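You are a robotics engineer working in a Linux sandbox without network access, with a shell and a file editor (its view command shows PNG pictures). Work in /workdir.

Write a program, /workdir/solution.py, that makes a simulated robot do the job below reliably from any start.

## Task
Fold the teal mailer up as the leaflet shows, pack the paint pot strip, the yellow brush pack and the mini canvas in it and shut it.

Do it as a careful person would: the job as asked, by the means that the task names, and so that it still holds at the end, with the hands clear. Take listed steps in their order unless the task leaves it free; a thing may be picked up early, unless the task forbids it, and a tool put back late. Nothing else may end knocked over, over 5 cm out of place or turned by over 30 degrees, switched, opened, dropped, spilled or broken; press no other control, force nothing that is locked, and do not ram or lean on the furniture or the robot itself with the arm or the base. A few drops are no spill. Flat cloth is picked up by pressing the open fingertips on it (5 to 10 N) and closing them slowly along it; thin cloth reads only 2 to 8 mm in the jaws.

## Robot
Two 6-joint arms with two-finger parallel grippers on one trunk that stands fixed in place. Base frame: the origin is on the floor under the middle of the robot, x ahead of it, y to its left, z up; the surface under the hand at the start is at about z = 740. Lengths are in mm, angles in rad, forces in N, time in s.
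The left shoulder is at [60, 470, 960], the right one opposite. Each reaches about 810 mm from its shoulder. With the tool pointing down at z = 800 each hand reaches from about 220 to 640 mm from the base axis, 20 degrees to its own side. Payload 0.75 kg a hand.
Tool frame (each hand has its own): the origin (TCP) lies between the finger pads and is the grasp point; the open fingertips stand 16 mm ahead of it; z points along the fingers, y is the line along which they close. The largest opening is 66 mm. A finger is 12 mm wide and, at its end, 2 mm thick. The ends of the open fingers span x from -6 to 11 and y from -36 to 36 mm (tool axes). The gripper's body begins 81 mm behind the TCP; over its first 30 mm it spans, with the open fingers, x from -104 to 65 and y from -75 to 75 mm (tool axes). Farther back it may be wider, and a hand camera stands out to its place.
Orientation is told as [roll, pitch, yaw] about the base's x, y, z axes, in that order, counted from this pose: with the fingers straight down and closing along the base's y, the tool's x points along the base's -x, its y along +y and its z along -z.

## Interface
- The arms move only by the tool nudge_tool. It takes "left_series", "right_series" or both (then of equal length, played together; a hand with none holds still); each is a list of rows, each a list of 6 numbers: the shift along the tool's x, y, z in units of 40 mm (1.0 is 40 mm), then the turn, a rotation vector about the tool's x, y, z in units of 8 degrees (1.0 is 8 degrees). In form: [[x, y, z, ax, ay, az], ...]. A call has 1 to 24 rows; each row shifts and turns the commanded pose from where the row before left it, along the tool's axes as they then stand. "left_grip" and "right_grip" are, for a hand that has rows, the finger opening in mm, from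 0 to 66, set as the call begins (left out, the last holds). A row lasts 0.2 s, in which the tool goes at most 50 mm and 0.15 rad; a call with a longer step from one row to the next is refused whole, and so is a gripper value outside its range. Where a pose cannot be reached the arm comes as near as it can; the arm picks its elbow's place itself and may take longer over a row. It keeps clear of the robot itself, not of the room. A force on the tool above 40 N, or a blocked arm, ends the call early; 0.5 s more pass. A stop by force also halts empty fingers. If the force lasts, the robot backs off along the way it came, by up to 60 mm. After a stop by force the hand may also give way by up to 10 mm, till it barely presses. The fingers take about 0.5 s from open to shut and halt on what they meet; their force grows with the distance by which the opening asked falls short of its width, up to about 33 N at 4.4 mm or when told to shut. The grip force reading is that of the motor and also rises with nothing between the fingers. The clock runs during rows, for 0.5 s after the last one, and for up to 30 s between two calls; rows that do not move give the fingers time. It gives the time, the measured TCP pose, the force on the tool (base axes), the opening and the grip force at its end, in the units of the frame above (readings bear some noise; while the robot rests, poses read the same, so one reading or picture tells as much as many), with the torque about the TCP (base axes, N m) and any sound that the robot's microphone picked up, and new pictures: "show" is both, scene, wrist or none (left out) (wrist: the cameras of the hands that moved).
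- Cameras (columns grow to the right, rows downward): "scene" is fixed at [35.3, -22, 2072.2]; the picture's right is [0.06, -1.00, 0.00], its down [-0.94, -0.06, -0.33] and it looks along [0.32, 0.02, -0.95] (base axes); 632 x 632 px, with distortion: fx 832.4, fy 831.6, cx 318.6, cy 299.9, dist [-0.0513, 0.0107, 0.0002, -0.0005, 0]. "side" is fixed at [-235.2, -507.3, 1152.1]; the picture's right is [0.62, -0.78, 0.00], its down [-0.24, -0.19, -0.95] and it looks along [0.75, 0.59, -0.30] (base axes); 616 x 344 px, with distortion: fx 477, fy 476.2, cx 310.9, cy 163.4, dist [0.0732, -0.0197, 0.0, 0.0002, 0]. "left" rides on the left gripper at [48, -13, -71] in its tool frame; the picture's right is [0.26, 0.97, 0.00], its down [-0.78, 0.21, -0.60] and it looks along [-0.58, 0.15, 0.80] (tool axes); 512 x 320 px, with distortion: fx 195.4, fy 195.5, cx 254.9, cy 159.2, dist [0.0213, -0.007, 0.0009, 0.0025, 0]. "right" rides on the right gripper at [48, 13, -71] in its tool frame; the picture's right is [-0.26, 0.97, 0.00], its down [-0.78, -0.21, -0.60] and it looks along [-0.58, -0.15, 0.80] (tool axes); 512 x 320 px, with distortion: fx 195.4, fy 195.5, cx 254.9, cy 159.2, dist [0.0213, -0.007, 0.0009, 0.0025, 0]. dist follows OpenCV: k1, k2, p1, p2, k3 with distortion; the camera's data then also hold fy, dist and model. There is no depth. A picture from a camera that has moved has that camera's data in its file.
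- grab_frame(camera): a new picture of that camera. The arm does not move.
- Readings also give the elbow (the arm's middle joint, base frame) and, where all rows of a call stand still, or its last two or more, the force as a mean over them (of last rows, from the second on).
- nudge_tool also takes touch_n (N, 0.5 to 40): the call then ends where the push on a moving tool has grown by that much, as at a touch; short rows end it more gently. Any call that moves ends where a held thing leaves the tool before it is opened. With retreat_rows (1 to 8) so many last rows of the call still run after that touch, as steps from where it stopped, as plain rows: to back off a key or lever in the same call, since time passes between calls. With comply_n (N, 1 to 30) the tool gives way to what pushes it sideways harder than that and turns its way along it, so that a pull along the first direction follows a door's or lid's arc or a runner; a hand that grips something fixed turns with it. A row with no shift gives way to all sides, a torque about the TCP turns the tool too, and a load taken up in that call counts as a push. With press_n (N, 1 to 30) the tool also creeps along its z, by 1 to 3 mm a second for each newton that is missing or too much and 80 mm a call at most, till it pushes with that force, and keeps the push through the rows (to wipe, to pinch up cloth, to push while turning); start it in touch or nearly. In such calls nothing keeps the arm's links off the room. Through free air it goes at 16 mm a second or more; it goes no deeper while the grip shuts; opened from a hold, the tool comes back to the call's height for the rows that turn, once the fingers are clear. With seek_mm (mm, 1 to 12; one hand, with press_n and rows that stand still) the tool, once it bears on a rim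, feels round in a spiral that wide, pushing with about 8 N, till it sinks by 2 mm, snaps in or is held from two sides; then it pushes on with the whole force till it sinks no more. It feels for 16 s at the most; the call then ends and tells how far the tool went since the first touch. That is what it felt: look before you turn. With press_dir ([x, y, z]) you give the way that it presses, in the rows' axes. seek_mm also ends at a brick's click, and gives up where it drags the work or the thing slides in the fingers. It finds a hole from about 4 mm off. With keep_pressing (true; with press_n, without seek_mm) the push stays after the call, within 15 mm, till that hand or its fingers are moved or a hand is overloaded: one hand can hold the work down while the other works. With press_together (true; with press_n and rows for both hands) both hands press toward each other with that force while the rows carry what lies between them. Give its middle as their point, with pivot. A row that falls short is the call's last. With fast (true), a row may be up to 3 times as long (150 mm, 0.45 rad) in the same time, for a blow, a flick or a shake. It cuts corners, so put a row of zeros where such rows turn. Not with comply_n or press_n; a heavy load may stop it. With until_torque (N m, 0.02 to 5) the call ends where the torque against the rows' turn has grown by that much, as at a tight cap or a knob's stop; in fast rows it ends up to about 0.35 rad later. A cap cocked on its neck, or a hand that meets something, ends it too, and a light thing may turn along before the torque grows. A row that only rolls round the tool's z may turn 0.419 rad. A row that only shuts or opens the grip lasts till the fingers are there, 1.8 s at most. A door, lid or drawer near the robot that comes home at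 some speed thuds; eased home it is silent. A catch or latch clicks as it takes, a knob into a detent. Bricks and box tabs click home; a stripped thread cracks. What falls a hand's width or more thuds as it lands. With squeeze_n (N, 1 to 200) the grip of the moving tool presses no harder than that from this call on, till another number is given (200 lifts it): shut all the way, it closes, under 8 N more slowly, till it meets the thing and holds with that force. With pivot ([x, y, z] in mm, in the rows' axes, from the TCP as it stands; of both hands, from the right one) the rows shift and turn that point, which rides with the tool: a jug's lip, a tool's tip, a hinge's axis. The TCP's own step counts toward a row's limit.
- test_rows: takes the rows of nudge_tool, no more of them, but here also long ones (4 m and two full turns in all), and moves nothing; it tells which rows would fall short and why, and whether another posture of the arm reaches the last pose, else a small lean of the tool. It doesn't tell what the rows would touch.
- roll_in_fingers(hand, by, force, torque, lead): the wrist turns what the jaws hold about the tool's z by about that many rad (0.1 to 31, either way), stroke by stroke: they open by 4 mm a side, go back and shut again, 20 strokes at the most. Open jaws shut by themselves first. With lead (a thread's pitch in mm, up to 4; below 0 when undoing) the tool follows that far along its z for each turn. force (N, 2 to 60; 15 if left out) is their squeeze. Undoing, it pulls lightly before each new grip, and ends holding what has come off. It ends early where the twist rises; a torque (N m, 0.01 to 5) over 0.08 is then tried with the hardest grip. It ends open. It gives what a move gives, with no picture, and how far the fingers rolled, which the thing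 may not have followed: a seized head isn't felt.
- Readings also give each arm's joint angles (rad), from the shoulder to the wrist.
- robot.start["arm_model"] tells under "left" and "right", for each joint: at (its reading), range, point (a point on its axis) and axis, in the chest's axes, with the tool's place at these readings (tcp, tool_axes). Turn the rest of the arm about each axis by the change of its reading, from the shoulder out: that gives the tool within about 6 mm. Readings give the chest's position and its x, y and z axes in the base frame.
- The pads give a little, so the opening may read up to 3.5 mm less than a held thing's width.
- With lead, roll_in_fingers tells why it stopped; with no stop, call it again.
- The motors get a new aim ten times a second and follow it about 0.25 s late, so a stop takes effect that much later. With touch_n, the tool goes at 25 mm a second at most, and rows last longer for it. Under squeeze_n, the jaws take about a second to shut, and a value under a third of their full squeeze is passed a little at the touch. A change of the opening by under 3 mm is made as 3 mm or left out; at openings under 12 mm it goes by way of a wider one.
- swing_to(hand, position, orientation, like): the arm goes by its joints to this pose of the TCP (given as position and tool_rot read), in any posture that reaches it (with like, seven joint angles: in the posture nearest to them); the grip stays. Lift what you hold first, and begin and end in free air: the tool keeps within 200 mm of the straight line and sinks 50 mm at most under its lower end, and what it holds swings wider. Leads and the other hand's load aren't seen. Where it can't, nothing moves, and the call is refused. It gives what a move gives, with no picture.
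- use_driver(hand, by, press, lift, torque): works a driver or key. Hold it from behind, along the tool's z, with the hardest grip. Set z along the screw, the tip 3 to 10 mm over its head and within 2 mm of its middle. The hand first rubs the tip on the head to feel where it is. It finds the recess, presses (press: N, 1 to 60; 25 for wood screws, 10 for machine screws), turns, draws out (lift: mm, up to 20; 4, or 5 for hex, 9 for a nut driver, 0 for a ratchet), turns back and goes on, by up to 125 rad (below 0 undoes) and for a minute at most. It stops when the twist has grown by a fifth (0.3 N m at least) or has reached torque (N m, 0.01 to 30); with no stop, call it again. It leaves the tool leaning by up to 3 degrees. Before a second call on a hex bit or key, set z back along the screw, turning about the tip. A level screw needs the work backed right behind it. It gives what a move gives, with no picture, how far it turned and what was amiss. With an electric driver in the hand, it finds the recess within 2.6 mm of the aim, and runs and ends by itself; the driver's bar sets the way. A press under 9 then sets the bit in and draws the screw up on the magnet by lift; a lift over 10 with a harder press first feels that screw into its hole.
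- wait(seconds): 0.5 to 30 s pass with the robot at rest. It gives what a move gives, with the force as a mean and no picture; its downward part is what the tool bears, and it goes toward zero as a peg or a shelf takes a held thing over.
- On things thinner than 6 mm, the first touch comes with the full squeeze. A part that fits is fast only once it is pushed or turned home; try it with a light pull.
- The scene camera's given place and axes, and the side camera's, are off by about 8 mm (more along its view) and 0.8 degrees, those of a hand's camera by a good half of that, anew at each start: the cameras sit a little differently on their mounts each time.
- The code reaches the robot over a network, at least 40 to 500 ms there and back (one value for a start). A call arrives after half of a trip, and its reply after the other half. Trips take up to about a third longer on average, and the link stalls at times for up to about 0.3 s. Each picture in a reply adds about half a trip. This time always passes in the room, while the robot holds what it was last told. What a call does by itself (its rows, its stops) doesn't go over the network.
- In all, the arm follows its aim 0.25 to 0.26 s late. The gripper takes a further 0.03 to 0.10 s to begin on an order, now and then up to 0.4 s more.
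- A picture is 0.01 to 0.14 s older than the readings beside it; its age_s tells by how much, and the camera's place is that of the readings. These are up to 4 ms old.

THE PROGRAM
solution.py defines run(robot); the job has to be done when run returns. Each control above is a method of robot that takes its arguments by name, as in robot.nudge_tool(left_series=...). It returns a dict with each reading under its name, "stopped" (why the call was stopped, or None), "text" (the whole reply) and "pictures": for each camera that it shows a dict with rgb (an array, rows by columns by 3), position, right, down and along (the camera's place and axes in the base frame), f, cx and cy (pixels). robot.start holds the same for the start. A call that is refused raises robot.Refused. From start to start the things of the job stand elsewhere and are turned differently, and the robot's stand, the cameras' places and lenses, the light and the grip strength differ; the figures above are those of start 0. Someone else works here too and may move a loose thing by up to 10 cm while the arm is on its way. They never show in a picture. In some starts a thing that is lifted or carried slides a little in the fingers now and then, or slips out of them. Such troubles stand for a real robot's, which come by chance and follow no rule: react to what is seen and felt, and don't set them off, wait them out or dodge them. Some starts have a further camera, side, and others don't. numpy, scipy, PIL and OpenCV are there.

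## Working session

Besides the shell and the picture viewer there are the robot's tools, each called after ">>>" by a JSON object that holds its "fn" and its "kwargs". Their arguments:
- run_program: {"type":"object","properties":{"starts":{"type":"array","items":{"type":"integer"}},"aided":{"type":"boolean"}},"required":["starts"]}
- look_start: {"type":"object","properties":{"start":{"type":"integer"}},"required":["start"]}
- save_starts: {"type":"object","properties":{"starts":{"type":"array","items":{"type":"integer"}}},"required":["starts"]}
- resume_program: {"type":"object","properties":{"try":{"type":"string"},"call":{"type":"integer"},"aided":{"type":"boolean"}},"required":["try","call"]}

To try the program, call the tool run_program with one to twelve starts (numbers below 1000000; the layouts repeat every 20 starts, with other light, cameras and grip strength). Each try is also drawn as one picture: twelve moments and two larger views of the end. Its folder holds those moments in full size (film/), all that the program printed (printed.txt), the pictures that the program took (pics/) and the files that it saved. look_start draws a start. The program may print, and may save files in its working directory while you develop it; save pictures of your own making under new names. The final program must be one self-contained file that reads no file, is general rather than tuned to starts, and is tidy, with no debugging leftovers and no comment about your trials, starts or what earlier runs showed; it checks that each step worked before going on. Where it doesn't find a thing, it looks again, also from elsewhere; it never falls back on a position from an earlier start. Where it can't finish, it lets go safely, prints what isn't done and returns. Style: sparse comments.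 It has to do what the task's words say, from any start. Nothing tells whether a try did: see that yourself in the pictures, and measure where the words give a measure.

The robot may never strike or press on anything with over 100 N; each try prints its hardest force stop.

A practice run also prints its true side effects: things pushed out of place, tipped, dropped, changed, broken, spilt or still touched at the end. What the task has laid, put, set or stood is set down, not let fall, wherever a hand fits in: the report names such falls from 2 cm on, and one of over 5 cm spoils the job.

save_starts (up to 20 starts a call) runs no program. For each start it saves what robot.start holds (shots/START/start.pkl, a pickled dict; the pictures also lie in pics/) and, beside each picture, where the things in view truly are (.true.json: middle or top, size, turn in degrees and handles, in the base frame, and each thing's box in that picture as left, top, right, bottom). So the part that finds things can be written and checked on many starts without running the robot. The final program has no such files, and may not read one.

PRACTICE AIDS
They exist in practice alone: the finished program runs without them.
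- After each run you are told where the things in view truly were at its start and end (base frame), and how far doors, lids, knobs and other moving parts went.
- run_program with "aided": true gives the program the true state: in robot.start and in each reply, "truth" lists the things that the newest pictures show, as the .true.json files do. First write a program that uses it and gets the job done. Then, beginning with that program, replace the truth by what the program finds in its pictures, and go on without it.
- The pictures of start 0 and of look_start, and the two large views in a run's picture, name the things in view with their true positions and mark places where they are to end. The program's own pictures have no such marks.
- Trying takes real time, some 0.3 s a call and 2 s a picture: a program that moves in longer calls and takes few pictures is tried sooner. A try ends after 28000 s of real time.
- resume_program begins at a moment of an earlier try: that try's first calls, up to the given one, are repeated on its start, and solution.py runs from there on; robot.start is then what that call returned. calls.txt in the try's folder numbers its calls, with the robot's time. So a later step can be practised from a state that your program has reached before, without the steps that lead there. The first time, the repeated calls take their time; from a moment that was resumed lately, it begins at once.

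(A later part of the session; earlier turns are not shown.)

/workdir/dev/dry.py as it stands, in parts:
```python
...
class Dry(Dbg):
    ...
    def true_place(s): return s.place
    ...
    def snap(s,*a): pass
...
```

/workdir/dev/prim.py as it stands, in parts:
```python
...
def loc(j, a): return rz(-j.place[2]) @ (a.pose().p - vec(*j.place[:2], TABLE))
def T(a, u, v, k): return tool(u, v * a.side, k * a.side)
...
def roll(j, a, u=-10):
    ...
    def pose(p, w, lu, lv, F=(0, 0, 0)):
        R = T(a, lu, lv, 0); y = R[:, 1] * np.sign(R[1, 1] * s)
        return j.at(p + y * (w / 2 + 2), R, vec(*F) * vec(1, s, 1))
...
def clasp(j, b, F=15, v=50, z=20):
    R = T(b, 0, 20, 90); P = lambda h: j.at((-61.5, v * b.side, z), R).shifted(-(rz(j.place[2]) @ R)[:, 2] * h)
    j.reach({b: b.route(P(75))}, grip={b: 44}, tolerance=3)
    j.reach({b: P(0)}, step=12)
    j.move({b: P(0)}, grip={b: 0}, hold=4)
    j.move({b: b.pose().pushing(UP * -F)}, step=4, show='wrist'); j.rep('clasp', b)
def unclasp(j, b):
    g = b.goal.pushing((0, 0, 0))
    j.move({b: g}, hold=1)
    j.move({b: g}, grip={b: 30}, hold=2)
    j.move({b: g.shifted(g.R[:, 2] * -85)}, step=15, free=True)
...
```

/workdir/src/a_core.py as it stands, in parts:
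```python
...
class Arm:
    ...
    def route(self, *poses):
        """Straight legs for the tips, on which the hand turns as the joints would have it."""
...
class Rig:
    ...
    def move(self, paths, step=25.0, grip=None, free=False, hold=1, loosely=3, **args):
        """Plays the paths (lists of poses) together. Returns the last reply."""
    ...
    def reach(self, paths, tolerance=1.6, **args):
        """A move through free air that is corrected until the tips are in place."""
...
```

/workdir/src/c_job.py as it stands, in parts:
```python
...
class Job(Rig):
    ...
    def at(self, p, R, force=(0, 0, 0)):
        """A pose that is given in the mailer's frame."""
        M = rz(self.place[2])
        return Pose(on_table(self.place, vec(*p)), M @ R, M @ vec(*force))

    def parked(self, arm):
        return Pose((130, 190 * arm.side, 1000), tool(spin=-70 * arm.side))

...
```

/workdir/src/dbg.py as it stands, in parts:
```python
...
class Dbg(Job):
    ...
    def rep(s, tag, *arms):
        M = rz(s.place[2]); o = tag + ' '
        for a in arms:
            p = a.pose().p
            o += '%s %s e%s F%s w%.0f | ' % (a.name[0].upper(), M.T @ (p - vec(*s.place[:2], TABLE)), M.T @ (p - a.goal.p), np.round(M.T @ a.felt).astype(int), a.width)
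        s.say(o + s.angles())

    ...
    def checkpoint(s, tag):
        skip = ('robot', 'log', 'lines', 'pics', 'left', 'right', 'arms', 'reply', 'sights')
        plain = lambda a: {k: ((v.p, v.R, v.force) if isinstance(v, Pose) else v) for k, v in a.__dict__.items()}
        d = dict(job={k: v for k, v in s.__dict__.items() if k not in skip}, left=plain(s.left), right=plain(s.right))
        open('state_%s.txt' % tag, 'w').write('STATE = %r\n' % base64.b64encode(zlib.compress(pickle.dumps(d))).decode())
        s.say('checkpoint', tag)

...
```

```bash
cd /workdir; cat src/b_vision.py; cat dev/x10.py dev/x27.py dev/dry.py dev/hand.py; tail -30 runs/051_start16/lines.txt
```

```text
CARD = 2.7
HALF_OUTLINE = [(-110, 0), (-113, 7), (-120, 10), (-120, 101), (-117.8, 102), (-116, 133), (-102, 157), (-67, 157),
                (-61.5, 155), (-61.5, 163), (-58, 164), (-55, 226.7), (55, 226.7), (58, 164), (61.5, 163),
                (61.5, 155), (67, 157), (102, 157), (116, 133), (118, 102), (122, 95), (125, 100), (129, 107.5),
                (136, 117), (148, 127.5), (172, 141.5), (216, 141.5), (233, 94), (240.5, 93), (241, 88), (274, 88),
                (283, 85.5), (289.5, 79), (292, 70), (292, 0)]
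OUTLINE = np.array(HALF_OUTLINE + [(u, -v) for u, v in HALF_OUTLINE[-2:0:-1]], float)

SIDES = {1: 'left', -1: 'right'}


class Panel:
    """A panel of the flat blank: u runs from the front wall to the lid, v to the left."""

    def __init__(self, parent, hinge, outward, outline):
        self.parent, self.outline = parent, np.array(outline, float)
        self.hinge, self.outward = vec(*hinge, CARD / 2), vec(*outward, 0)


def make_panels():
    whole = lambda half: half + [(u, -v) for u, v in half[::-1] if v]
    panels = {
        'base': Panel(None, (0, 0), (0, 0), whole([(-61.5, 103.2), (61.5, 103.2)])),
        'front wall': Panel('base', (-61.5, 0), (-1, 0),
                            whole([(-110, 0), (-113, 7), (-120, 10), (-120, 100), (-61.5, 100)])),
        'back wall': Panel('base', (61.5, 0), (1, 0), whole([(61.5, 100), (120.4, 100)])),
        'lid': Panel('back wall', (120.4, 0), (1, 0), whole([(120.4, 92), (240.2, 92)])),
        'tuck flap': Panel('lid', (240.2, 0), (1, 0), whole([(240.2, 88), (274, 88), (283, 85.5), (289.5, 79),
                                                             (292, 70)]))}
    ear = [(64, 100), (67, 157), (102, 157), (116, 133), (118, 100)]
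    wing = [(123, 92), (125, 100), (129, 107.5), (136, 117), (148, 127.5), (172, 141.5), (216, 141.5), (233, 92)]
    for s, side in SIDES.items():
        for name, parent, hinge, outline in (
                ('front ear', 'front wall', 100, [(-u, v) for u, v in ear]),
                ('back ear', 'back wall', 100, ear),
                ('outer wall', 'base', 103.2, [(-61.5, 103.2), (-61.5, 162.4), (61.5, 162.4), (61.5, 103.2)]),
                ('wall top', side + ' outer wall', 162.4, [(-60, 162.4), (-58, 169.1), (58, 169.1), (60, 162.4)]),
                ('inner wall', side + ' wall top', 169.1, [(-58, 169.1), (-55, 226.7), (55, 226.7), (58, 169.1)]),
                ('lid wing', 'lid', 92, wing)):
            panels[side + ' ' + name] = Panel(parent, (0, s * hinge), (0, s), [(u, s * v) for u, v in outline])
    return panels


PANELS = make_panels()


def folded(angles):
    """For each panel the turn and shift that take it from the flat blank to its folded place."""
    frames = {'base': (np.eye(3), np.zeros(3))}
    for name, panel in PANELS.items():
        if panel.parent:
            R, t = frames[panel.parent]
            E = turn(1, -panel.outward[0] * np.radians(angles.get(name, 0))) if panel.outward[0] else \
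                turn(0, panel.outward[1] * np.radians(angles.get(name, 0)))
            frames[name] = R @ E, t + R @ (panel.hinge - E @ panel.hinge)
    return frames


class View:
    """A picture with the best known pose of its camera."""

    def __init__(self, picture, place, axes):
        self.lens = {k: picture[k] for k in ('f', 'cx', 'cy')}
        self.lens.update(fy=picture.get('fy', picture['f']), dist=picture.get('dist', np.zeros(5)))
        self.c, self.R = place, axes
        self.rgb = cv2.GaussianBlur(picture['rgb'].astype(np.float32), (0, 0), 0.7)
        red, green = self.rgb[..., 0], self.rgb[..., 1]
        self.teal = (green - red) / (green + red + 20)
        self.light = self.rgb.mean(2)

    def project(self, points, nudge=None):
        c, R = (self.c, self.R) if nudge is None else (self.c + nudge[:3], expm(nudge[3:]) @ self.R)
        X = (points - c) @ R
        depth = np.maximum(X[..., 2], 1)
        x, y = X[..., 0] / depth, X[..., 1] / depth
        k1, k2, p1, p2, k3 = self.lens['dist']
        r2 = np.minimum(x * x + y * y, 3.2)
        g = 1 + r2 * (k1 + r2 * (k2 + r2 * k3))
        return np.stack([self.lens['f'] * (x * g + 2 * p1 * x * y + p2 * (r2 + 2 * x * x)) + self.lens['cx'],
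                         self.lens['fy'] * (y * g + p1 * (r2 + 2 * y * y) + 2 * p2 * x * y) + self.lens['cy']], -1)

    def depth(self, points):
        return (points - self.c) @ self.R[:, 2]

    def nudge(self, d):
        self.c, self.R = self.c + d[:3], expm(d[3:]) @ self.R

    def from_above(self, image, middle, half, res, z):
        """The image as it lies on the level z: rows run along x, columns along y."""
        ticks = np.arange(-half, half + 1e-6, res)
        x, y = np.meshgrid(middle[0] + ticks, middle[1] + ticks, indexing='ij')
        points = np.stack([x, y, np.full_like(x, z)], -1)
        pixels = np.where(self.depth(points)[..., None] > 20, self.project(points), -9)
        return sample(image, pixels)


def sample(image, pixels):
    pixels = pixels.astype(np.float32)
    return cv2.remap(image, pixels[..., 0], pixels[..., 1], cv2.INTER_LINEAR, borderValue=(np.nan,) * 4)


def along_polygon(corners, spacing):
    """Points on a polygon's sides, and the sides' directions."""
    points, ways = [], []
    for a, b in zip(corners, np.roll(corners, -1, 0)):
        n = int(norm(b - a) / spacing)
        points += [a + (b - a) * (i + 0.5) / n for i in range(n)]
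        ways += [unit(b - a)] * n
    return np.array(points), np.array(ways)


def on_table(place, points):
    """From the mailer's frame (x, y, yaw in degrees) to the base frame."""
    return vec(place[0], place[1], TABLE) + points @ rz(place[2]).T


def search_blank(view, middle, half, yaws):
    """Coarse place of the flat blank, by matching its shape."""
    res = 5.0
    teal = view.from_above(view.teal, middle, half, res, TABLE + CARD)
    light = view.from_above(view.light, middle, half, res, TABLE + CARD)
    card = teal > 0.15
    if card.sum() < 500:
        return None
    score = np.float32(card - 0.5 * ((teal < -0.03) & (light > 1.4 * np.median(light[card]))))
    pad, best = 66, (0, None)
    score = np.pad(score, pad)
    for yaw in yaws:
        shape = np.zeros((2 * pad + 1,) * 2, np.uint8)
        corners = OUTLINE @ rz(yaw)[:2, :2].T / res + pad
        cv2.fillPoly(shape, [np.round(corners[:, ::-1] * 16).astype(np.int32)], 1, shift=4)
        match = cv2.matchTemplate(score, shape.astype(np.float32), cv2.TM_CCORR)
        i, j = np.unravel_index(match.argmax(), match.shape)
        if match[i, j] > best[0]:
            best = match[i, j], vec(middle[0] - half + i * res, middle[1] - half + j * res, yaw)
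    return best[1] if best[0] > 0.6 * card.sum() else None


def outline_edges(view, points, ways, outward, radius):
    """Where teal ends and something lighter begins, looked for across each model edge."""
    at = view.project(points)
    t = view.project(points + ways) - at
    normal = np.c_[-t[:, 1], t[:, 0]] / (np.linalg.norm(t, axis=1)[:, None] + 1e-9)
    normal *= np.sign(np.sum(normal * (view.project(points + outward) - at), 1))[:, None]
    d = np.arange(-radius - 3, radius + 3.01, 0.5)
    lines = at[:, None] + normal[:, None] * d[None, :, None]
    teal, light = sample(view.teal, lines), sample(view.light, lines)
    fall = teal[:, 4:-8] - teal[:, 8:-4]
    ok = (teal[:, :-12] > 0.15) & (teal[:, 12:] < 0) & (light[:, 12:] > 0.8 * light[:, :-12]) & np.isfinite(fall)
    score = np.where(ok, fall, 0) * (1 - 0.3 * (d[6:-6] / radius) ** 2)
    k, i = score.argmax(1), np.arange(len(at))
    good = (score[i, k] > 0.08) & (view.depth(points) > 20) & (k > 0) & (k < score.shape[1] - 1)
    k = np.clip(k, 1, score.shape[1] - 2)
    a, b, c = score[i, k - 1], score[i, k], score[i, k + 1]
    offset = d[6:-6][k] + 0.25 * np.clip((c - a) / (2 * b - a - c + 1e-9), -1, 1)
    return good, at + normal * offset[:, None], normal


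def fit_camera_to_blank(view, place, radii=(16, 11, 7, 4, 3, 3)):
    """Moves the view's camera till the blank's outline fits. Returns the fit's information matrix."""
    flat, ways = along_polygon(OUTLINE, 4)
    points = on_table(place, np.c_[flat, np.full(len(flat), CARD)])
    ways = np.c_[ways, np.zeros(len(ways))] @ rz(place[2]).T
    outward = np.cross([0, 0, 1.0], ways)
    scale = vec(1, 1, 1, 0.005, 0.005, 0.005)
    for radius in radii:
        good, target, normal = outline_edges(view, points, ways, outward, radius)
        if good.sum() < 50:
            return None
        damping = 0.3 if radius > 8 else 0.02
        fit = least_squares(lambda x: np.r_[np.sum((view.project(points[good], x * scale) - target[good])
                                                   * normal[good], 1), x * damping],
                            np.zeros(6), loss='cauchy', f_scale=max(0.5, radius / 5))
        view.nudge(fit.x * scale)
    if np.median(np.abs(fit.fun[:-6])) > 0.5:
        return None
    J = fit.jac / scale
    return J.T @ J


def sight_blank(view, place, half=450, spread=9):
    """The camera's pose in the blank's frame and the weight of that measurement, or None."""
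    found = search_blank(view, place, half, place[2] + np.arange(-spread, spread + 1, 3))
    if found is None:
        return None
    c, R = view.c, view.R
    information = fit_camera_to_blank(view, found)
    if information is None:
        return None
    rays = (on_table(found, np.array([[0, 0, 0], [0, 99, 0], [0, -99, 0]])) - view.c) @ view.R @ R.T
    middle, a, b = c + rays * (TABLE - c[2]) / rays[:, 2:]
    seen = vec(middle[0], middle[1], np.degrees(np.arctan2(b[0] - a[0], a[1] - b[1])))
    M = rz(found[2])
    frame = np.kron(np.eye(2), M)
    floor = np.diag(np.r_[[0.7] * 3, np.radians([0.2] * 3)] ** 2)
    covariance = frame.T @ np.linalg.inv(information) @ frame * 4 + floor
    return (M.T @ (view.c - vec(found[0], found[1], TABLE)), M.T @ view.R,
            np.linalg.inv(np.linalg.cholesky(covariance)), seen)


def sight_error(sight, c, R, place):
    M = rz(place[2])
    return sight[2] @ np.r_[M.T @ (c - vec(place[0], place[1], TABLE)) - sight[0], logm(M.T @ R @ sight[1].T)]
def experiment(j):
    L, R = j.arms
    hold(j, R, 165, -50, T(R, -15, 25, -20), 20)
    peel(j, L, (180, 92, 1.35), (0, 1), 49.5, [0, 15, 35, 55, 78])
    def grip(t, w, r=22):
        M, o = folded({'back wall': t, 'left lid wing': w})['left lid wing']
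        return M @ vec(168, 92 + r, 1.35) + o, M @ rz(-10) @ T(L, 0, 90, 180)
    j.reach({L: L.route(L.goal.shifted((0, 0, 40)), j.at(*grip(0, 41, 110))) + [j.at(*grip(0, 41, 58))]}, grip={L: 26})
    j.reach({L: j.at(*grip(0, 41))}, step=8); j.rep('round', L)
    j.move({L: L.goal}, grip={L: 0}, hold=4); j.rep('pinch', L)
    unhold(j, R)
    j.place = j.true_place()
    hold(j, R, -15, 20, T(R, -20, 15, -90), 21)
    j.checkpoint('wing')
    def path(t, N=0):
        p, M = grip(t, np.interp(t, [0, 30, 60, 90, 120, 150, 165], [41, 36, 20, 0, -20, -28, -30]))
        return p, M, -vec(cs(t)[0], 0, cs(t)[1]) * np.interp(t, [0, 60, 98, 120, 160], [0, 2, 13, 9, 0])
    f = sweep(j, L, path, [0, 15, 30, 45, 60, 80, 98], f=2, tag='back', show='wrist')
    j.checkpoint('98')
    unhold(j, R, 10); j.rep('let go', L)
    j.move({R: [R.goal.shifted((-40, -80, 40)), j.at((-80, -240, 170), T(R, -10, 15, -90))]}, free=True); j.snap('scene')
    sweep(j, L, path, [98, 115, 130, 145, 160], f=f, f0=f, tag='back', show='wrist', fmax=16)
    j.snap('scene')
    sweep(j, L, lambda t: path(t)[:2] + (UP * -4,), [160, 135, 110, 86], f=0, tag='back', fmax=0, show='wrist')
    j.move({L: L.goal.pushing((0, 0, 0))}, grip={L: 60}, hold=3); j.rep('open', L)
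    j.move({L: L.goal.shifted((0, 70, 30))}, step=10); j.snap('scene', 'left')
    j.checkpoint('back')
def experiment(j):
    L, R = j.arms
    j.mute = ('left lid wing', 'right lid wing', 'tuck flap', 'right wall top', 'left wall top', 'lid', 'left outer wall')
    j.move({L: L.route(L.goal.shifted((-40, 40, 40)), j.at((-15, 220, 130), T(L, 0, 3, -90)))}, free=True)
    slide(j, (418, 15, 0), -10, 0)
    front2(j)
    j.place = j.true_place()
    j.checkpoint('front')
    ears2(j)
    j.snap('scene'); j.place = j.true_place()
    j.checkpoint('ears')
    a, b = L, R
    j.mute = ('left lid wing', 'right lid wing', 'tuck flap', 'right wall top', 'right back ear', 'right front ear', 'lid')
    peel(j, a, (-8, 165.8 * a.side, 1.35), (0, a.side), 61, [0, 15, 35, 55, 78], F=10)
    j.checkpoint('peeled')
    roll(j, a)
    seat(j, a)
import sys
exec(open('/workdir/solution.py').read()); exec(open('/workdir/dev/hand.py').read())
class Rb: pass
class Dry(Dbg):
    """Kinematic dry run: prints the tightest clearances and wrist angles of each move."""
    def __init__(s,place):
        rb=Rb(); rb.start=pickle.load(open('/workdir/shots/16/start.pkl','rb')); super().__init__(rb)
        s.place=vec(*place); s.fold=dict(Dry.fold); s.watch=('lid','left lid wing','right lid wing','tuck flap'); s.trace={a:[] for a in s.arms}; s.verbose=False; s.limit=12; s.T=dict(Dry.T)
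        for a in s.arms:
            def rt(pose,near,a=a,f=a.row_to):
                q,row=f(pose,near); s.trace[a].append((pose,q)); return q,row
            a.row_to=rt
    def calibrate(s):
        for a in s.arms: s.swing(a,s.parked(a))
    def true_place(s): return s.place
    def checkpoint(s,t): pass
    def swing(s,a,pose): a.q=a.solve(pose) if pose else a.q; a.restart(a.q); a.lost=False
    def rep(s,tag,*a): pass
    def snap(s,*a): pass
    def call(s,name,**k):
        s.n+=1
        if name=='nudge_tool':
            line=[f for f in traceback.extract_stack() if f.name not in('call','move','reach')][-1]
            worst={};msg=''
            w0={a:a.width for a in s.arms}
            for a in s.arms: a.width=k.get(a.name+'_grip',a.width)
            N=max(map(len,s.trace.values()))
            for i in sorted(set(range(N-1,-1,-3))):
                for n,d in clearances({a:s.trace[a][i][0] if s.trace[a] else a.goal for a in s.arms},{a:a.width for a in s.arms},s.place,s.fold or None).items():
                    if s.fold and n[0:2] in('L.','R.') and n.split('/')[1] in PANELS and not n.split('/')[1] in s.watch: continue
                    if not (n[2]=='f' and n.endswith('table') and d>-2): worst[n]=min(d,worst.get(n,1e9))
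            for a in s.arms:
                if s.trace[a]:
                    Q=np.degrees([a.q]+[q for p,q in s.trace[a]]); a.q=s.trace[a][-1][1]
                    if np.abs(Q[:,4]).min()<15 or np.abs(np.diff(Q,axis=0)).max()>14 or Q[:,2].min()<32 or np.abs(Q[:,[3,5]]).max()>160: msg+=' %s J5min %.0f jump %.0f elbow %.0f J46 %.0f'%(a.name,np.abs(Q[:,4]).min(),np.abs(np.diff(Q,axis=0)).max(),Q[:,2].min(),np.abs(Q[:,[3,5]]).max())
                s.trace[a]=[]
            bad=sorted((d,n) for n,d in worst.items() if d<s.limit)[:3]
            if bad or msg: print(s.n,line.name,line.lineno,' '.join('%s %.0f'%(n,d) for d,n in bad),msg)
        return {'stopped':None,'text':'','pictures':{}}
Dry.fold=eval(sys.argv[2]) if len(sys.argv)>2 else {}
Dry.T={k:dict(now=75) for k in ("front wall","back wall")}
if __name__=='__main__':
    for pl in eval(sys.argv[1]) if len(sys.argv)>1 else [(350,-20,-3)]:
        j=Dry(pl); j.calibrate()
        try: experiment(j); print('done',pl,j.n)
        except Failed as e: print(j.n,e,[(f.name,f.lineno) for f in traceback.extract_tb(e.__traceback__)][1:])
from scipy.spatial import ConvexHull
def boxpts(x0,x1,y0,y1,z0,z1): return np.array([[x,y,z] for x in (x0,x1) for y in (y0,y1) for z in (z0,z1)],float)
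def hand_parts(side,w):
    P={}
    for s in (1,-1):
        P['f%+d'%s]=np.array([[x,s*(w/2+y),z] for z,xs,ys in ((16,(-3,9),(0,2)),(-44,(-24,27),(0,23)),(-81,(-24,27),(0,26))) for x in xs for y in ys],float)
    P['rail']=boxpts(-25,25,-75,75,-95,-78)
    P['d405']=boxpts(-106,-55,-22,22,-150,-100)
    P['mount']=boxpts(-60,0,-15,15,-150,-120)
    P['cam']=boxpts(42,65,-13*side-9,-13*side+9,-90,-68)
    P['wrist']=boxpts(-28,28,-28,28,-228,-95)
    return P
_C={}
def hand_geo(side,w):
    k=side,round(w)
    if k not in _C:
        G={}
        for n,P in hand_parts(side,round(w)).items():
            h=ConvexHull(P); E={tuple(sorted((s[i],s[(i+1)%3]))) for s in h.simplices for i in range(3)}
            G[n]=(np.concatenate([np.linspace(P[a],P[b],max(2,int(norm(P[a]-P[b])/6))) for a,b in E]),h.equations)
        _C[k]=G
    return _C[k]
def clearances(poses,widths,place=None,angles=None):
    """poses: {arm: Pose}; returns {label: distance}"""
    out={};W={}
    for a,ps in poses.items():
        o=ps.p-ps.R@TIP; W[a]={n:(o+P@ps.R.T,E,o,ps.R) for n,(P,E) in hand_geo(a.side,widths[a]).items()}
        for n,(P,E,o,R) in W[a].items():
            L=a.name[0].upper()+'.'+n
            out[L+'/table']=P[:,2].min()-TABLE
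            out[L+'/stand']=np.maximum(P[:,0]-175,P[:,2]-833).min()
            if angles is not None:
                for pn,S in panel_points(place,angles).items():
                    X=(S-o)@R; out[L+'/'+pn]=(X@E[:,:3].T+E[:,3]).max(1).min()-1.35
    if len(W)==2:
        A,B=W.values()
        for n,(P,E,o,R) in A.items():
            for m,(P2,E2,o2,R2) in B.items():
                out['L.%s/R.%s'%(n,m)]=min((((P-o2)@R2)@E2[:,:3].T+E2[:,3]).max(1).min(),(((P2-o)@R)@E[:,:3].T+E[:,3]).max(1).min())
    return out
_PP={}
def panel_points(place,angles):
    if not _PP:
        for n,p in PANELS.items():
            poly=p.outline; lo,hi=poly.min(0),poly.max(0)
            g=np.array([(u,v) for u in np.arange(lo[0],hi[0],5) for v in np.arange(lo[1],hi[1],5) if cv2.pointPolygonTest(poly.astype(np.float32),(u,v),False)>0]).reshape(-1,2)
            g=np.r_[g,along_polygon(poly,2)[0]]; _PP[n]=np.c_[g,np.full(len(g),1.35)]
    F=folded(angles)
    return {n:on_table(place,P@F[n][0].T+F[n][1]) for n,P in _PP.items()}
182 clasp L [-61.4  49.5  21. ] e[-0.2 -0.   0. ] F[ 3 -2 18] w2 | box [-0.9 -2.   0. ] t0 z1 bw=86 fw=90 lbe=-44 lfe=-38 rfe=-38
190 right front ear 140 f 1.4 lag -0.5 R [-29.8 -68.4  22.6] e[0.  0.8 0.7] F[ 5  2 -3] w0 | box [-0.9 -2.   0. ] t0 z1 bw=86 fw=90 lfe=-38 rbe=-44 rfe=141
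192 back 68 f 0.0 lag -0.2 R [ -19.9 -122.8   22.4] e[ 1.8 -0.5 -1. ] F[ 4  2 -3] w0 | box [-0.9 -2.  -1. ] t0 z1 bw=86 fw=90 lfe=-38 rbe=-44 rfe=82
200 right back ear 140 f 1.4 lag -0.1 R [ 30.1 -69.3  21.4] e[ 0.3 -0.1 -0.4] F[-4 -3  3] w0 | box [-1.9 -1.1 -1. ] t0 z1 bw=90 fw=90 lfe=-38 rbe=143 rfe=81
202 back 68 f 0.0 lag 0.5 R [  23.2 -122.3   23.3] e[ 1.4  0.  -0.2] F[-1  0 -3] w0 | box [-1.9 -1.1 -1. ] t0 z1 bw=90 fw=90 lfe=-38 rbe=83 rfe=81
207 snap box [ 0.1 -2.  -1. ] t0 z0 fw=90 lfe=-38 rbe=83 rfe=81
215 clasp R [-62.9 -50.   20.2] e[ 0.1 -0.8  0.3] F[-2 -3 18] w2 | box [-0.9 -1.1  0. ] t0 z1 bw=90 fw=90 lfe=-38 rbe=83 rfe=81
222 left front ear 140 f 2.3 lag -0.9 L [-29.9  68.   21.1] e[-0.2 -1.2 -0.8] F[ 5 -1 -3] w0 | box [-0.9 -1.1  0. ] t0 z0 bw=90 fw=90 lbe=-44 lfe=139 rbe=83 rfe=81
224 back 68 f 0.0 lag -1.2 L [-20.5 121.5  23.3] e[ 1.3 -0.8 -0.2] F[ 3 -1 -3] w0 | box [-0.9 -1.1  0. ] t0 z1 fw=90 lbe=-44 lfe=81 rbe=83 rfe=81
232 left back ear 140 f 1.6 lag 0.5 L [28.4 68.5 22. ] e[-1.4 -0.6  0.1] F[-3  3  2] w0 | box [-1.9 -2.1  0. ] t0 z1 bw=90 fw=90 lbe=138 lfe=81 rbe=83 rfe=81
234 back 68 f 0.0 lag -0.3 L [ 21.9 122.   22.4] e[ 0.1 -0.3 -1. ] F[-2  0 -3] w0 | box [-1.9 -2.1  0. ] t0 z1 fw=90 lbe=80 lfe=81 rbe=83 rfe=81
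236 snap box [-1.9 -2.1  0. ] t0 z1 fw=90 lbe=80 lfe=81 rbe=83 rfe=81
236 checkpoint ears
242 snap box [0. 0. 0.] t7 z15 bw=90 fw=90 lfe=81 riw=1 row=4
242 tipped R [-61.7 -49.3  29.1] e[-0.6  0.4 -0.3] F[ 3  5 -3] w2 | box [0. 0. 0.] t7 z15 bw=90 fw=90 lfe=81 riw=1 row=4
243 scoop L [ -7.2 215.7  12.9] e[2.8 2.3 0.4] F[-4  2  6] w0 | box [0. 0. 0.] t7 z15 bw=90 fw=90 lbe=80 lfe=81 row=4
244 down L [ -9.4 209.6  35.3] e[ 0.6  4.6 -3.1] F[ 4  1 -3] w0 | R [-60.7 -48.2  19.9] e[ 0.4 -1.1 -0. ] F[-1 -3 20] w2 | box [0. 0. 0.] t0 z1 bw=90 fw=90 lbe=80 lfe=81 liw=9 low=15 lwt=10 row=1
245 roll L [-10.4  87.1  96.7] e[-0.5  1.  -0.4] F[-2  5  2] w0 | box [0.9 1.1 0. ] t0 z0 fw=90 lbe=89 lfe=89 liw=8 low=87 lwt=32 row=1
246 roll L [-10.   91.7  87.9] e[-0.6 -4.5  2.9] F[-3  4  3] w50 | box [0.9 1.1 0. ] t0 z0 fw=90 lbe=90 lfe=90 liw=13 low=90 lwt=47 row=1
247 roll L [-10.7  88.8  76.4] e[-0.7 -4.8  2.5] F[-2  2  2] w64 | box [0.9 1.1 0. ] t0 z0 fw=90 lbe=90 lfe=90 liw=13 low=90 lwt=68 row=1
248 roll L [-10.3  86.9  55.4] e[-0.3 -1.1  0.5] F[-3  5  4] w64 | box [0.9 1.1 0. ] t0 z0 bw=86 fw=90 lbe=90 lfe=90 liw=12 low=90 lwt=92 row=1
248 checkpoint over
249 close L [-9.7 81.6 44.2] e[ 0.3  3.6 -1.8] F[-2  4  4] w56 | box [0.9 1.1 0. ] t0 z0 bw=86 fw=90 lbe=90 lfe=90 liw=17 low=90 lwt=99 row=1
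250 close L [-11.2  82.8  32.3] e[-1.2  0.3 -0.7] F[ 1 -2  4] w47 | box [0.9 1.1 0. ] t0 z0 bw=86 fw=90 lbe=90 lfe=90 liw=32 low=90 lwt=100 row=1
251 close L [-11.7  87.1  21.4] e[-1.7  0.1 -1.6] F[ 1 -2  4] w37 | box [0.9 1.1 0. ] t0 z0 bw=86 fw=90 lbe=90 lfe=90 liw=49 low=90 lwt=99 row=1
252 close L [-11.1  90.8  16.7] e[-1.1 -1.2  0.7] F[ 0 -1  6] w28 | box [1.  0.1 0. ] t0 z0 bw=86 fw=90 lbe=90 lfe=90 liw=59 low=90 lwt=99 row=1
253 close L [-11.3  94.8  17.4] e[-1.3 -5.2  3.4] F[ 2 -6  1] w20 | box [0.9 1.1 0. ] t0 z0 bw=86 fw=90 lbe=89 lfe=90 liw=82 low=89 lwt=84 row=1
254 down L [-11.6  95.2  17.2] e[-0.3  0.4 -0.1] F[ 2 -1 24] w20 | box [0.9 1.1 0. ] t0 z0 bw=86 fw=90 lbe=89 lfe=90 liw=85 low=89 lwt=82 row=1
257 up L [-18.7  98.6  87.1] e[-0.7  2.7 -2.9] F[ 0  0 -3] w30 | box [0.9 1.1 0. ] t0 z1 fw=90 lbe=84 lfe=87 liw=51 low=52 lwt=58 row=1
```

View /workdir/runs/051_start16/film.png

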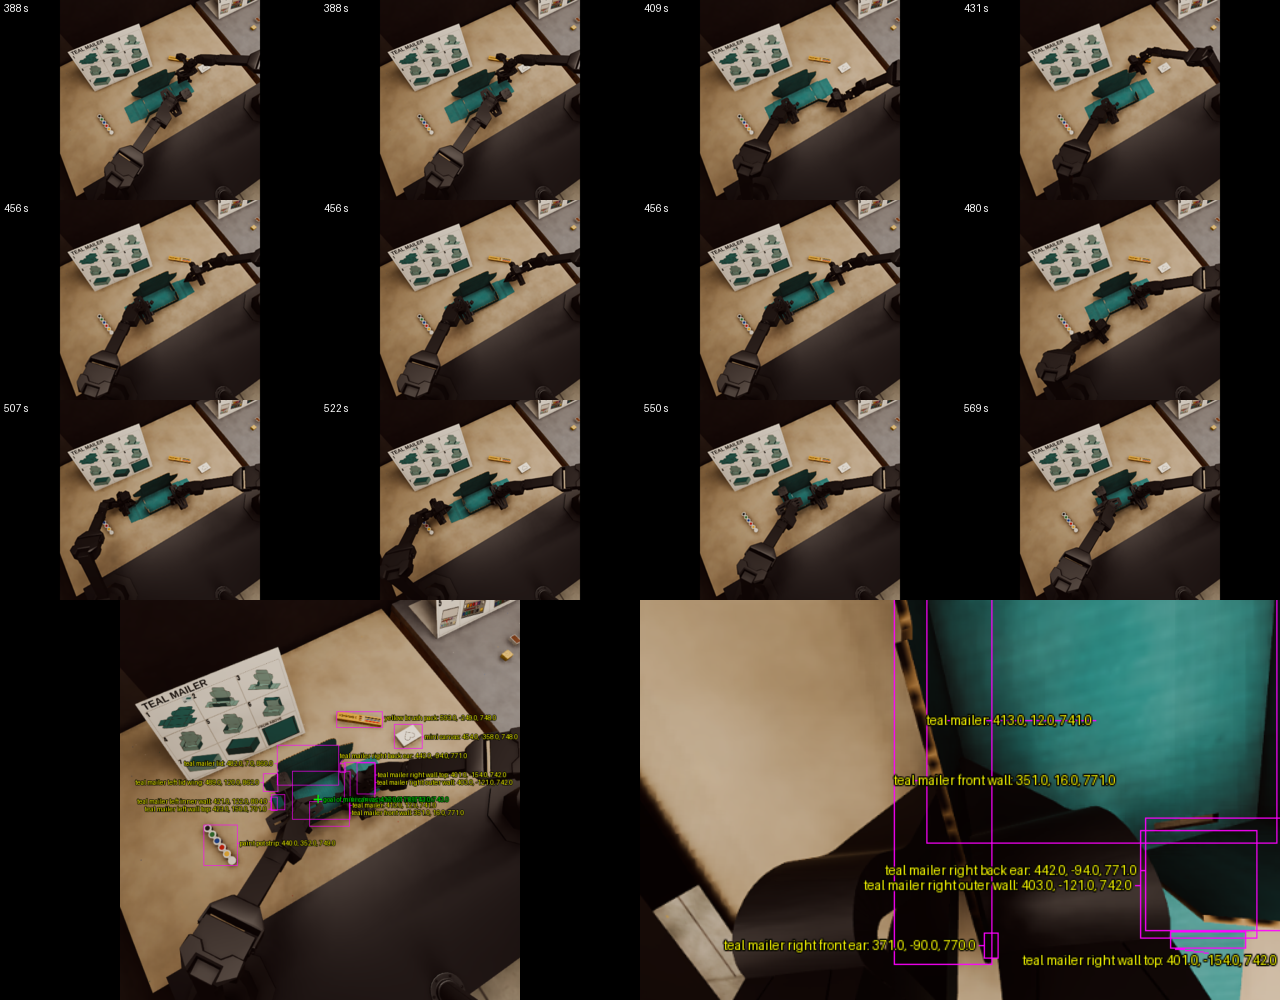

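```bash
cd /workdir; ls runs | tr '\n' ' '; grep -l -i "click" runs/*/lines.txt; for r in $(grep -l -i "click" runs/*/lines.txt); do echo == $r; grep -B8 -A4 -i click $r | cut -c1-200; done | tail -70
```

```text
002_start16 003_start16 004_start16 005_start16 006_start13 006_start16 006_start5 006_start7 007_start16 007_start7 008_start16 008_start3 008_start7 009_start16 010_start16 011_start16 012_start16 013_start16 014_start16 015_start16 016_start16 017_start16 018_start16 019_start16 020_start16 021_start16 022_start16 023_start16 024_start16 025_start16 026_start16 027_start16 028_start16 029_start16 030_start16 031_start16 032_start16 033_start16 034_start16 035_start16 036_start16 037_start16 038_start16 039_start16 040_start16 041_start16 042_start16 043_start0 043_start13 043_start18 043_start36 043_start7 044_start16 045_start16 046_start16 047_start16 048_start16 049_start16 050_start16 051_start16 runs/038_start16/lines.txt
runs/039_start16/lines.txt
runs/040_start16/lines.txt
== runs/038_start16/lines.txt
250 snap box [0. 0. 0.] t0 z0 bw=84 fw=84 lbe=90 lfe=90 liw=107 low=90 lwt=72
254 SOUND heard: click, click
254 press 6 L [-9.2 98.6 66.8] e[-1.2  0.1  4.8] F[-4  2 18] w0 | box [0. 0. 0.] t0 z0 bw=86 fw=86 lbe=90 lfe=90 liw=100 low=90 lwt=80
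255 press 12 L [-9.2 98.6 66.7] e[-1.2  0.1  4.7] F[-3  2 19] w0 | box [ 0.  0. -1.] t0 z0 bw=87 fw=88 lbe=90 lfe=90 liw=98 low=90 lwt=82
256 press 20 L [-9.4 98.6 65.8] e[-1.4  0.1  3.8] F[-3  2 25] w0 | box [ 0.  0. -1.] t0 z0 bw=88 fw=88 lbe=90 lfe=90 liw=89 low=90 lwt=91
256 t: 533.0
== runs/039_start16/lines.txt
244 shut L [-12.9 100.1  21. ] e[-2.9  0.1 -3. ] F[ 2 -4  0] w9 | box [0. 0. 0.] t0 z1 bw=83 fw=84 lbe=90 lfe=90 liw=111 low=90 lwt=69
245 down 18 L [-12.8  99.9  20.1] e[-2.8 -0.1 -2.9] F[-1 -2 20] w9 | box [0. 0. 0.] t0 z0 bw=83 fw=84 lbe=90 lfe=90 liw=109 low=90 lwt=71
246 down 23 L [-12.9 100.1  18.9] e[-2.9  0.1 -4.1] F[ 2 -4 20] w9 | box [0. 0. 0.] t0 z0 bw=83 fw=84 lbe=90 lfe=90 liw=107 low=90 lwt=73
247 down 28 L [-13.6 100.3  15.8] e[-3.6  0.3 -7.2] F[ 3 -6 21] w9 | box [0. 0. 0.] t0 z0 bw=84 fw=84 lbe=90 lfe=90 liw=105 low=90 lwt=75
249 open L [-13.4  98.   18. ] e[ 0.2 -2.3  2.2] F[ 1 -1 -3] w30 | box [-1.  1.  0.] t0 z0 bw=84 fw=84 lbe=90 lfe=90 liw=104 low=90 lwt=75
254 SOUND heard: click, click
254 press L [-13.2 100.2  66.1] e[-3.2  1.7  2.1] F[-2  3 32] w0 | box [-1.  1.  0.] t0 z0 bw=84 fw=85 lbe=91 lfe=91 liw=97 low=90 lwt=83
255 up box [-1.  1.  0.] t0 z0 bw=87 fw=88 lfe=90 liw=94 low=90 lwt=85
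255 ['stopped', 'text', 't', 'left_position', 'left_tool_rot', 'left_contact_force', 'left_moment', 'left_width', 'left_grasp_force', 'left_joint angles', 'left_elbow', 'right_position', 'right_tool_r
262 hold L [-12.5  50.7   7.3] e[-0.1  0.  -0.1] F[ 2 -4 20] w0 | box [ 1. -1.  0.] t0 z0 bw=88 fw=88
== runs/040_start16/lines.txt
269 off box [0.9 5.  0. ] t0 z0 bw=85 fw=86 rfe=81 riw=2 rwt=24
269 checkpoint rpeeled
270 scoop R [  -7.8 -228.    20.2] e[ 2.2 -0.3  0.2] F[-3 -1  2] w0 | box [0.9 5.  0. ] t0 z0 bw=85 fw=86 riw=2 rwt=24
276 close R [ -8.7 -80.3  45.5] e[ 1.3 -2.3 -0.5] F[-3 -5  4] w56 | box [ 0.9  5.  -1. ] t0 z0 bw=85 fw=85 rbe=90 rfe=90 riw=20 row=88 rwt=96
277 close R [ -9.2 -81.8  35.8] e[0.8 0.7 1.8] F[1 1 4] w47 | box [ 0.9  5.  -1. ] t0 z0 bw=86 fw=85 rbe=90 rfe=90 riw=35 row=88 rwt=96
278 close R [ -9.2 -86.2  25. ] e[0.8 0.8 0. ] F[1 2 4] w38 | box [ 0.9  5.  -1. ] t0 z0 bw=86 fw=85 rbe=89 rfe=89 riw=52 row=89 rwt=96
279 close R [-10.5 -89.1  19.9] e[-0.5  2.9  0.9] F[1 3 4] w28 | box [ 0.9  5.  -1. ] t0 z0 bw=86 fw=85 rbe=90 rfe=90 riw=64 row=89 rwt=96
280 close R [-11.2 -94.1  21.8] e[-1.2  5.9  5.8] F[3 5 1] w12 | box [-0.1  4.  -1. ] t0 z0 bw=86 fw=85 rbe=90 rfe=90 riw=104 row=90 rwt=71
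281 SOUND heard: click, click
281 down R [-13.9 -96.9  10.4] e[ -2.7  -2.8 -11.4] F[ 4  4 18] w9 | box [-0.1  4.  -1. ] t0 z0 bw=86 fw=86 rbe=90 rfe=90 riw=98 row=90 rwt=82
283 open R [-15.  -96.7   9.4] e[-1.   0.3 -0.9] F[ 0 -1  0] w30 | box [-0.1  4.  -1. ] t0 z0 bw=86 fw=86 rbe=90 rfe=90 riw=97 row=90 rwt=82
288 press R [ -17.9 -114.4   38.6] e[ -7.9 -15.9 -25.4] F[ 0 -1  5] w0 | box [-0.1  4.  -1. ] t0 z0 bw=86 fw=86 rbe=90 rfe=90 riw=95 row=90 rwt=84
289 up box [-0.1  4.  -1. ] t0 z0 bw=86 fw=86 rfe=90 row=90 rwt=84
```

```bash
cd /workdir; cat >> dev/prim.py <<'E'
def seat2(j, a, u=-10, N=14, F=24):
    s = a.side; R = T(a, -22, 0, 0)
    P = lambda w, z, lv=0, f=2: j.at((u, s * (105.5 - max(w, 10) / 2), z), T(a, -22, lv, 0), (0, 0, -f))
    for w, z in ((56, 46), (47, 33), (38, 22), (31, 14), (25, 9)):
        j.move({a: P(w, z)}, grip={a: w}, step=6, hold=2, show='wrist'); j.rep('close', a)
    j.move({a: P(14, 9)}, grip={a: 0}, step=6, hold=5, show='wrist'); j.rep('shut', a)
    for k in range(3):
        if a.width < 13: break
        j.move({a: P(a.width - 2, 12, 12, -4)}, step=3, hold=2, show='wrist'); j.rep('rock', a)
        j.move({a: P(a.width - 2, 10, 0, 0)}, step=3, hold=2, show='wrist'); j.rep('rock', a)
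    j.move({a: P(10, 24)}, grip={a: 16}, step=6, hold=1, show='wrist'); j.rep('regrip', a)
    j.move({a: P(10, 24)}, grip={a: 0}, hold=3, show='wrist'); j.rep('regrip', a)
    j.move({a: j.at(loc(j, a), R, (0, 0, -F))}, grip={a: 0}, squeeze_n=N, step=3, hold=4, show='wrist'); j.rep('down', a)
    j.move({a: a.pose()}, hold=1)
    v = loc(j, a)[1]
    j.move({a: a.goal}, grip={a: 30}, hold=3, squeeze_n=200)
    j.move({a: [j.at((u, v, 30), R), j.at((u - 8, v, 90), R)]}, step=10, show='wrist'); j.rep('up', a)
E
cat > dev/x29.py <<'E'
def experiment(j):
    L, R = j.arms
    seat2(j, L)
    j.checkpoint('seated')
E
dev/mk x29 runs/051_start16/state_over.txt
```

```text
(no output)
```

>>> {"fn": "resume_program", "kwargs": {"try": "051_start16", "call": 248, "aided": true}}

```text
start 16: the program ran to its end; ended at 580 s after 14 calls; force stops 0; side effects: kit box front is still touched; picture: runs/052_start16/film.png
truly, at the start (base frame, mm): teal mailer middle [350.0, -20.0, 741.0], turned -93.0 degrees; paint pot strip middle [442.0, 382.0, 749.0], turned 10.0 degrees; teal mailer inside top [354.0, -20.0, 743.0], turned -93.0 degrees; yellow brush pack middle [593.0, -249.0, 748.0], turned 50.0 degrees; mini canvas middle [454.0, -358.0, 748.0], turned 92.0 degrees; teal mailer left wall top middle [360.0, 146.0, 741.0], turned to 0.0 degrees (shut 90.0, open 0.0); teal mailer left inner wall middle [362.0, 178.0, 741.0], turned to 0.0 degrees (shut 90.0, open 0.0); teal mailer left outer wall middle [358.0, 113.0, 741.0], turned to 0.0 degrees (shut 90.0, open 0.0); teal mailer left back ear middle [447.0, 102.0, 741.0], turned to 0.0 degrees (shut 90.0, open 0.0); teal mailer left front ear middle [268.0, 112.0, 741.0], turned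 to -0.0 degrees (shut 90.0, open 0.0); teal mailer left lid wing middle [538.0, 83.0, 741.0], turned to 0.0 degrees (shut 90.0, open 0.0); teal mailer back wall middle [441.0, -25.0, 741.0], turned to -0.0 degrees (shut 90.0, open 0.0); teal mailer right wall top middle [341.0, -185.0, 741.0], turned to 0.0 degrees (shut 90.0, open 0.0); teal mailer right inner wall middle [339.0, -218.0, 741.0], turned to 0.0 degrees (shut 90.0, open 0.0); teal mailer right outer wall middle [343.0, -153.0, 741.0], turned to 0.0 degrees (shut 90.0, open 0.0); teal mailer right back ear middle [433.0, -152.0, 741.0], turned to 0.0 degrees (shut 90.0, open 0.0)
truly, at the end (base frame, mm): teal mailer middle [412.0, 13.0, 741.0], turned -94.0 degrees; paint pot strip middle [440.0, 352.0, 749.0], turned 10.0 degrees; teal mailer inside top [416.0, 12.0, 743.0], turned -94.0 degrees; yellow brush pack middle [593.0, -249.0, 748.0], turned 50.0 degrees; mini canvas middle [454.0, -358.0, 748.0], turned 92.0 degrees; teal mailer left wall top middle [419.0, 113.0, 801.0], turned to 81.1 degrees (shut 90.0, open 0.0); teal mailer front wall middle [350.0, 17.0, 771.0], turned to 89.9 degrees (shut 90.0, open 0.0); teal mailer right front ear middle [369.0, -89.0, 770.0], turned to 81.2 degrees (shut 90.0, open 0.0); teal mailer left front ear middle [385.0, 115.0, 770.0], turned to 89.5 degrees (shut 90.0, open 0.0); teal mailer left inner wall middle [419.0, 109.0, 773.0], turned to 98.1 degrees (shut 90.0, open 0.0); teal mailer left outer wall middle [419.0, 116.0, 771.0], turned to 89.6 degrees (shut 90.0, open 0.0); teal mailer left lid wing middle [484.0, 121.0, 862.0], turned to 4.5 degrees (shut 90.0, open 0.0); teal mailer right outer wall middle [402.0, -120.0, 742.0], turned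 to 0.8 degrees (shut 90.0, open 0.0); teal mailer right back ear middle [439.0, -93.0, 771.0], turned to 82.9 degrees (shut 90.0, open 0.0); teal mailer right wall top middle [399.0, -153.0, 742.0], turned to 1.1 degrees (shut 90.0, open 0.0); teal mailer back wall middle [474.0, 8.0, 771.0], turned to 87.9 degrees (shut 90.0, open 0.0)
truly, parts that move: teal mailer left wall top turns from 90 (shut) to 0 (open) degrees: 0 at the start, -0.1 to 99.5 on the way, 81.1 at the end; teal mailer left inner wall turns from 90 (shut) to 0 (open) degrees: 0 at the start, 0 to 106.8 on the way, 98.1 at the end; teal mailer left outer wall turns from 90 (shut) to 0 (open) degrees: 0 at the start, 0 to 90.4 on the way, 89.6 at the end; teal mailer left back ear turns from 90 (shut) to 0 (open) degrees: 0 at the start, -44.3 to 139 on the way, 89.5 at the end; teal mailer left front ear turns from 90 (shut) to 0 (open) degrees: -0 at the start, -37.8 to 139.8 on the way, 89.5 at the end; teal mailer left lid wing turns from 90 (shut) to 0 (open) degrees: 0 at the start, 0 to 4.6 on the way, 4.5 at the end; teal mailer back wall turns from 90 (shut) to 0 (open) degrees: -0 at the start, -0 to 92.8 on the way, 87.9 at the end; teal mailer right wall top turns from 90 (shut) to 0 (open) degrees: 0 at the start, 0 to 1.2 on the way, 1.1 at the end
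249 close L [-9.7 81.6 44.2] e[ 0.3  4.1 -1.8] F[-2  4  4] w56 | box [0.9 1.1 0. ] t0 z0 bw=86 fw=90 lbe=90 lfe=90 liw=17 low=90 lwt=99 row=1
250 close L [-10.9  82.4  32.2] e[-0.9  0.4 -0.8] F[ 1 -1  4] w47 | box [0.9 1.1 0. ] t0 z0 bw=86 fw=90 lbe=90 lfe=90 liw=32 low=90 lwt=100 row=1
251 close L [-11.8  87.3  20.3] e[-1.8  0.8 -1.7] F[ 1 -1  4] w38 | box [0.9 1.1 0. ] t0 z0 bw=86 fw=90 lbe=90 lfe=90 liw=49 low=90 lwt=99 row=1
252 close L [-12.3  89.8  12.9] e[-2.3 -0.2 -1.1] F[ 1 -2  4] w31 | box [0.9 1.1 0. ] t0 z0 bw=86 fw=90 lbe=90 lfe=90 liw=59 low=90 lwt=99 row=1
253 close L [-11.8  91.5  12.4] e[-1.8 -1.5  3.4] F[-3  0 14] w27 | box [1.  0.1 0. ] t0 z0 bw=86 fw=90 lbe=89 lfe=90 liw=63 low=89 lwt=98 row=1
254 shut L [-11.7  94.5  13.2] e[-1.7 -4.   4.2] F[ 1 -3  3] w20 | box [1.  0.1 0. ] t0 z0 bw=86 fw=90 lbe=89 lfe=90 liw=86 low=89 lwt=82 row=1
255 rock L [-9.7 97.3 13.4] e[0.3 1.  1.4] F[ 3 -5 -2] w13 | box [ 1.1 -0.9 -1. ] t0 z1 bw=86 fw=90 lbe=90 lfe=90 liw=107 low=90 lwt=70 row=1
256 rock L [-10.1  99.8  11.9] e[-0.1 -0.   1.9] F[-4  5  6] w8 | box [ 1.   0.1 -1. ] t0 z0 bw=86 fw=90 lbe=90 lfe=90 liw=106 low=90 lwt=74 row=1
257 regrip L [-13.3 102.9  18.7] e[-3.3  2.4 -5.3] F[ 2 -3 -3] w16 | box [0. 0. 0.] t0 z0 fw=90 lbe=90 lfe=90 liw=101 low=90 lwt=78 row=1
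258 regrip L [-14.9 101.6  19.3] e[-4.9  1.1 -4.7] F[ 1 -4 -1] w9 | box [-0.1  2.   0. ] t0 z1 bw=86 fw=90 lbe=90 lfe=90 liw=101 low=90 lwt=79 row=1
259 SOUND heard: click, click
259 down L [-15.8 101.9  15.6] e[-0.9  0.3 -3.6] F[ 5 -4 20] w9 | box [-1.1  1.9  0. ] t0 z0 bw=88 fw=90 lbe=90 lfe=90 liw=99 low=90 lwt=81 row=1
262 up L [-19.6 105.3  87.2] e[-1.6  3.6 -2.8] F[ 1  0 -3] w30 | box [-0.1  2.   0. ] t0 z0 fw=90 lbe=90 lfe=90 liw=98 low=90 lwt=81 row=1
262 checkpoint seated
```

```bash
cd /workdir; cat >> dev/prim.py <<'E'
def seat3(j, a, u=-8, N=14, F=22):
    s = a.side; R = T(a, -22, 0, 0)
    P = lambda w, z, lv=0, f=2: j.at((u, s * (105.5 - max(w, 10) / 2), z), T(a, -22, lv, 0), (0, 0, -f))
    for w, z in ((56, 46), (47, 33), (38, 23), (30, 17)):
        j.move({a: P(w, z)}, grip={a: w}, step=6, hold=1)
    j.move({a: P(18, 17)}, grip={a: 0}, step=6, hold=3, show='wrist'); j.rep('shut', a)
    for k in range(3):
        j.move({a: P(a.width - 3, 18, 13, -3)}, step=3, hold=2, show='wrist'); j.rep('rock', a)
        j.move({a: P(a.width, 18, 0, 0)}, step=3, hold=1, show='wrist'); j.rep('rock', a)
        if a.width < 12: break
    j.move({a: j.at(loc(j, a), R, (0, 0, -F))}, grip={a: 0}, squeeze_n=N, step=3, hold=4, show='wrist'); j.rep('down', a)
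    j.move({a: a.pose()}, hold=1)
    v = loc(j, a)[1]
    j.move({a: a.goal}, grip={a: 30}, hold=3, squeeze_n=200)
    j.move({a: [j.at((u, v, 30), R), j.at((u - 20, v, 100), R)]}, step=10, show='wrist'); j.rep('up', a)
    return v
def press2(j, a, v):
    R = T(a, -15, 10, -90); P = lambda z, F=0: j.at((-3, v, z), R, (0, 0, -F))
    j.reach({a: a.route(j.at((-25, v, 110), R)) + [P(76)]}, grip={a: 0})
    j.move({a: [P(64, 6), P(63, 21)]}, step=4, hold=4, show='wrist'); j.rep('press', a)
    j.move({a: [P(66), j.at((-25, v + 10 * a.side, 120), R)]}, step=8, show='wrist'); j.rep('up')
E
cat > dev/x30.py <<'E'
def experiment(j):
    L, R = j.arms
    j.mute = ('left lid wing', 'right lid wing', 'tuck flap', 'lid', 'left back ear', 'left front ear')
    press2(j, L, 101.5)
    unclasp(j, R); j.snap('scene'); j.place = j.true_place()
    a, b = R, L
    j.move({a: a.route(j.at((-60, 240 * a.side, 150), T(a, 0, 30, 0))), b: b.route(j.at((-62, 100 * b.side, 130), T(b, 0, 20, 90)))}, free=True)
    clasp(j, b)
    roll(j, a)
    v = seat3(j, a)
    press2(j, a, v)
    unclasp(j, b)
    j.move({a: a.route(j.parked(a)) for a in j.arms}, free=True); j.snap('scene', 'side'); j.place = j.true_place()
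    j.checkpoint('tray')
E
dev/mk x30; python3 dev/dry.py "[(412,13,-4)]" "{'back wall':90}" | awk '{k=$2 $3; if(k!=p)print; p=k}'; dev/mk x30 runs/052_start16/state_seated.txt; ls shots/16/pics
```

```text
2 press2 887 L.rail/left lid wing 12 
3 press2 888 L.rail/left lid wing 12 
18 roll 808 R.d405/tuck flap 10 
21 seat3 872 R.d405/tuck flap 8 
25 seat3 873 R.d405/right lid wing 8 R.d405/lid 8 
26 seat3 875 R.d405/right lid wing 8 R.d405/lid 9 
27 seat3 876 R.d405/right lid wing 8 R.d405/lid 8 
28 seat3 878 R.d405/right lid wing 8 R.d405/lid 8 
29 seat3 879 R.d405/right lid wing 8 R.d405/lid 8 
30 seat3 881 R.d405/right lid wing 8 R.d405/lid 8 
31 seat3 882 R.d405/lid 8 R.d405/right lid wing 9 R.d405/tuck flap 11 
33 press2 887 R.rail/right lid wing 12 
34 press2 888 R.rail/right lid wing 12 
done (412, 13, -4) 39
000_left.json
000_left.png
000_left.true.json
000_right.json
000_right.png
000_right.true.json
000_scene.json
000_scene.png
000_scene.true.json
000_side.json
000_side.png
000_side.true.json
```

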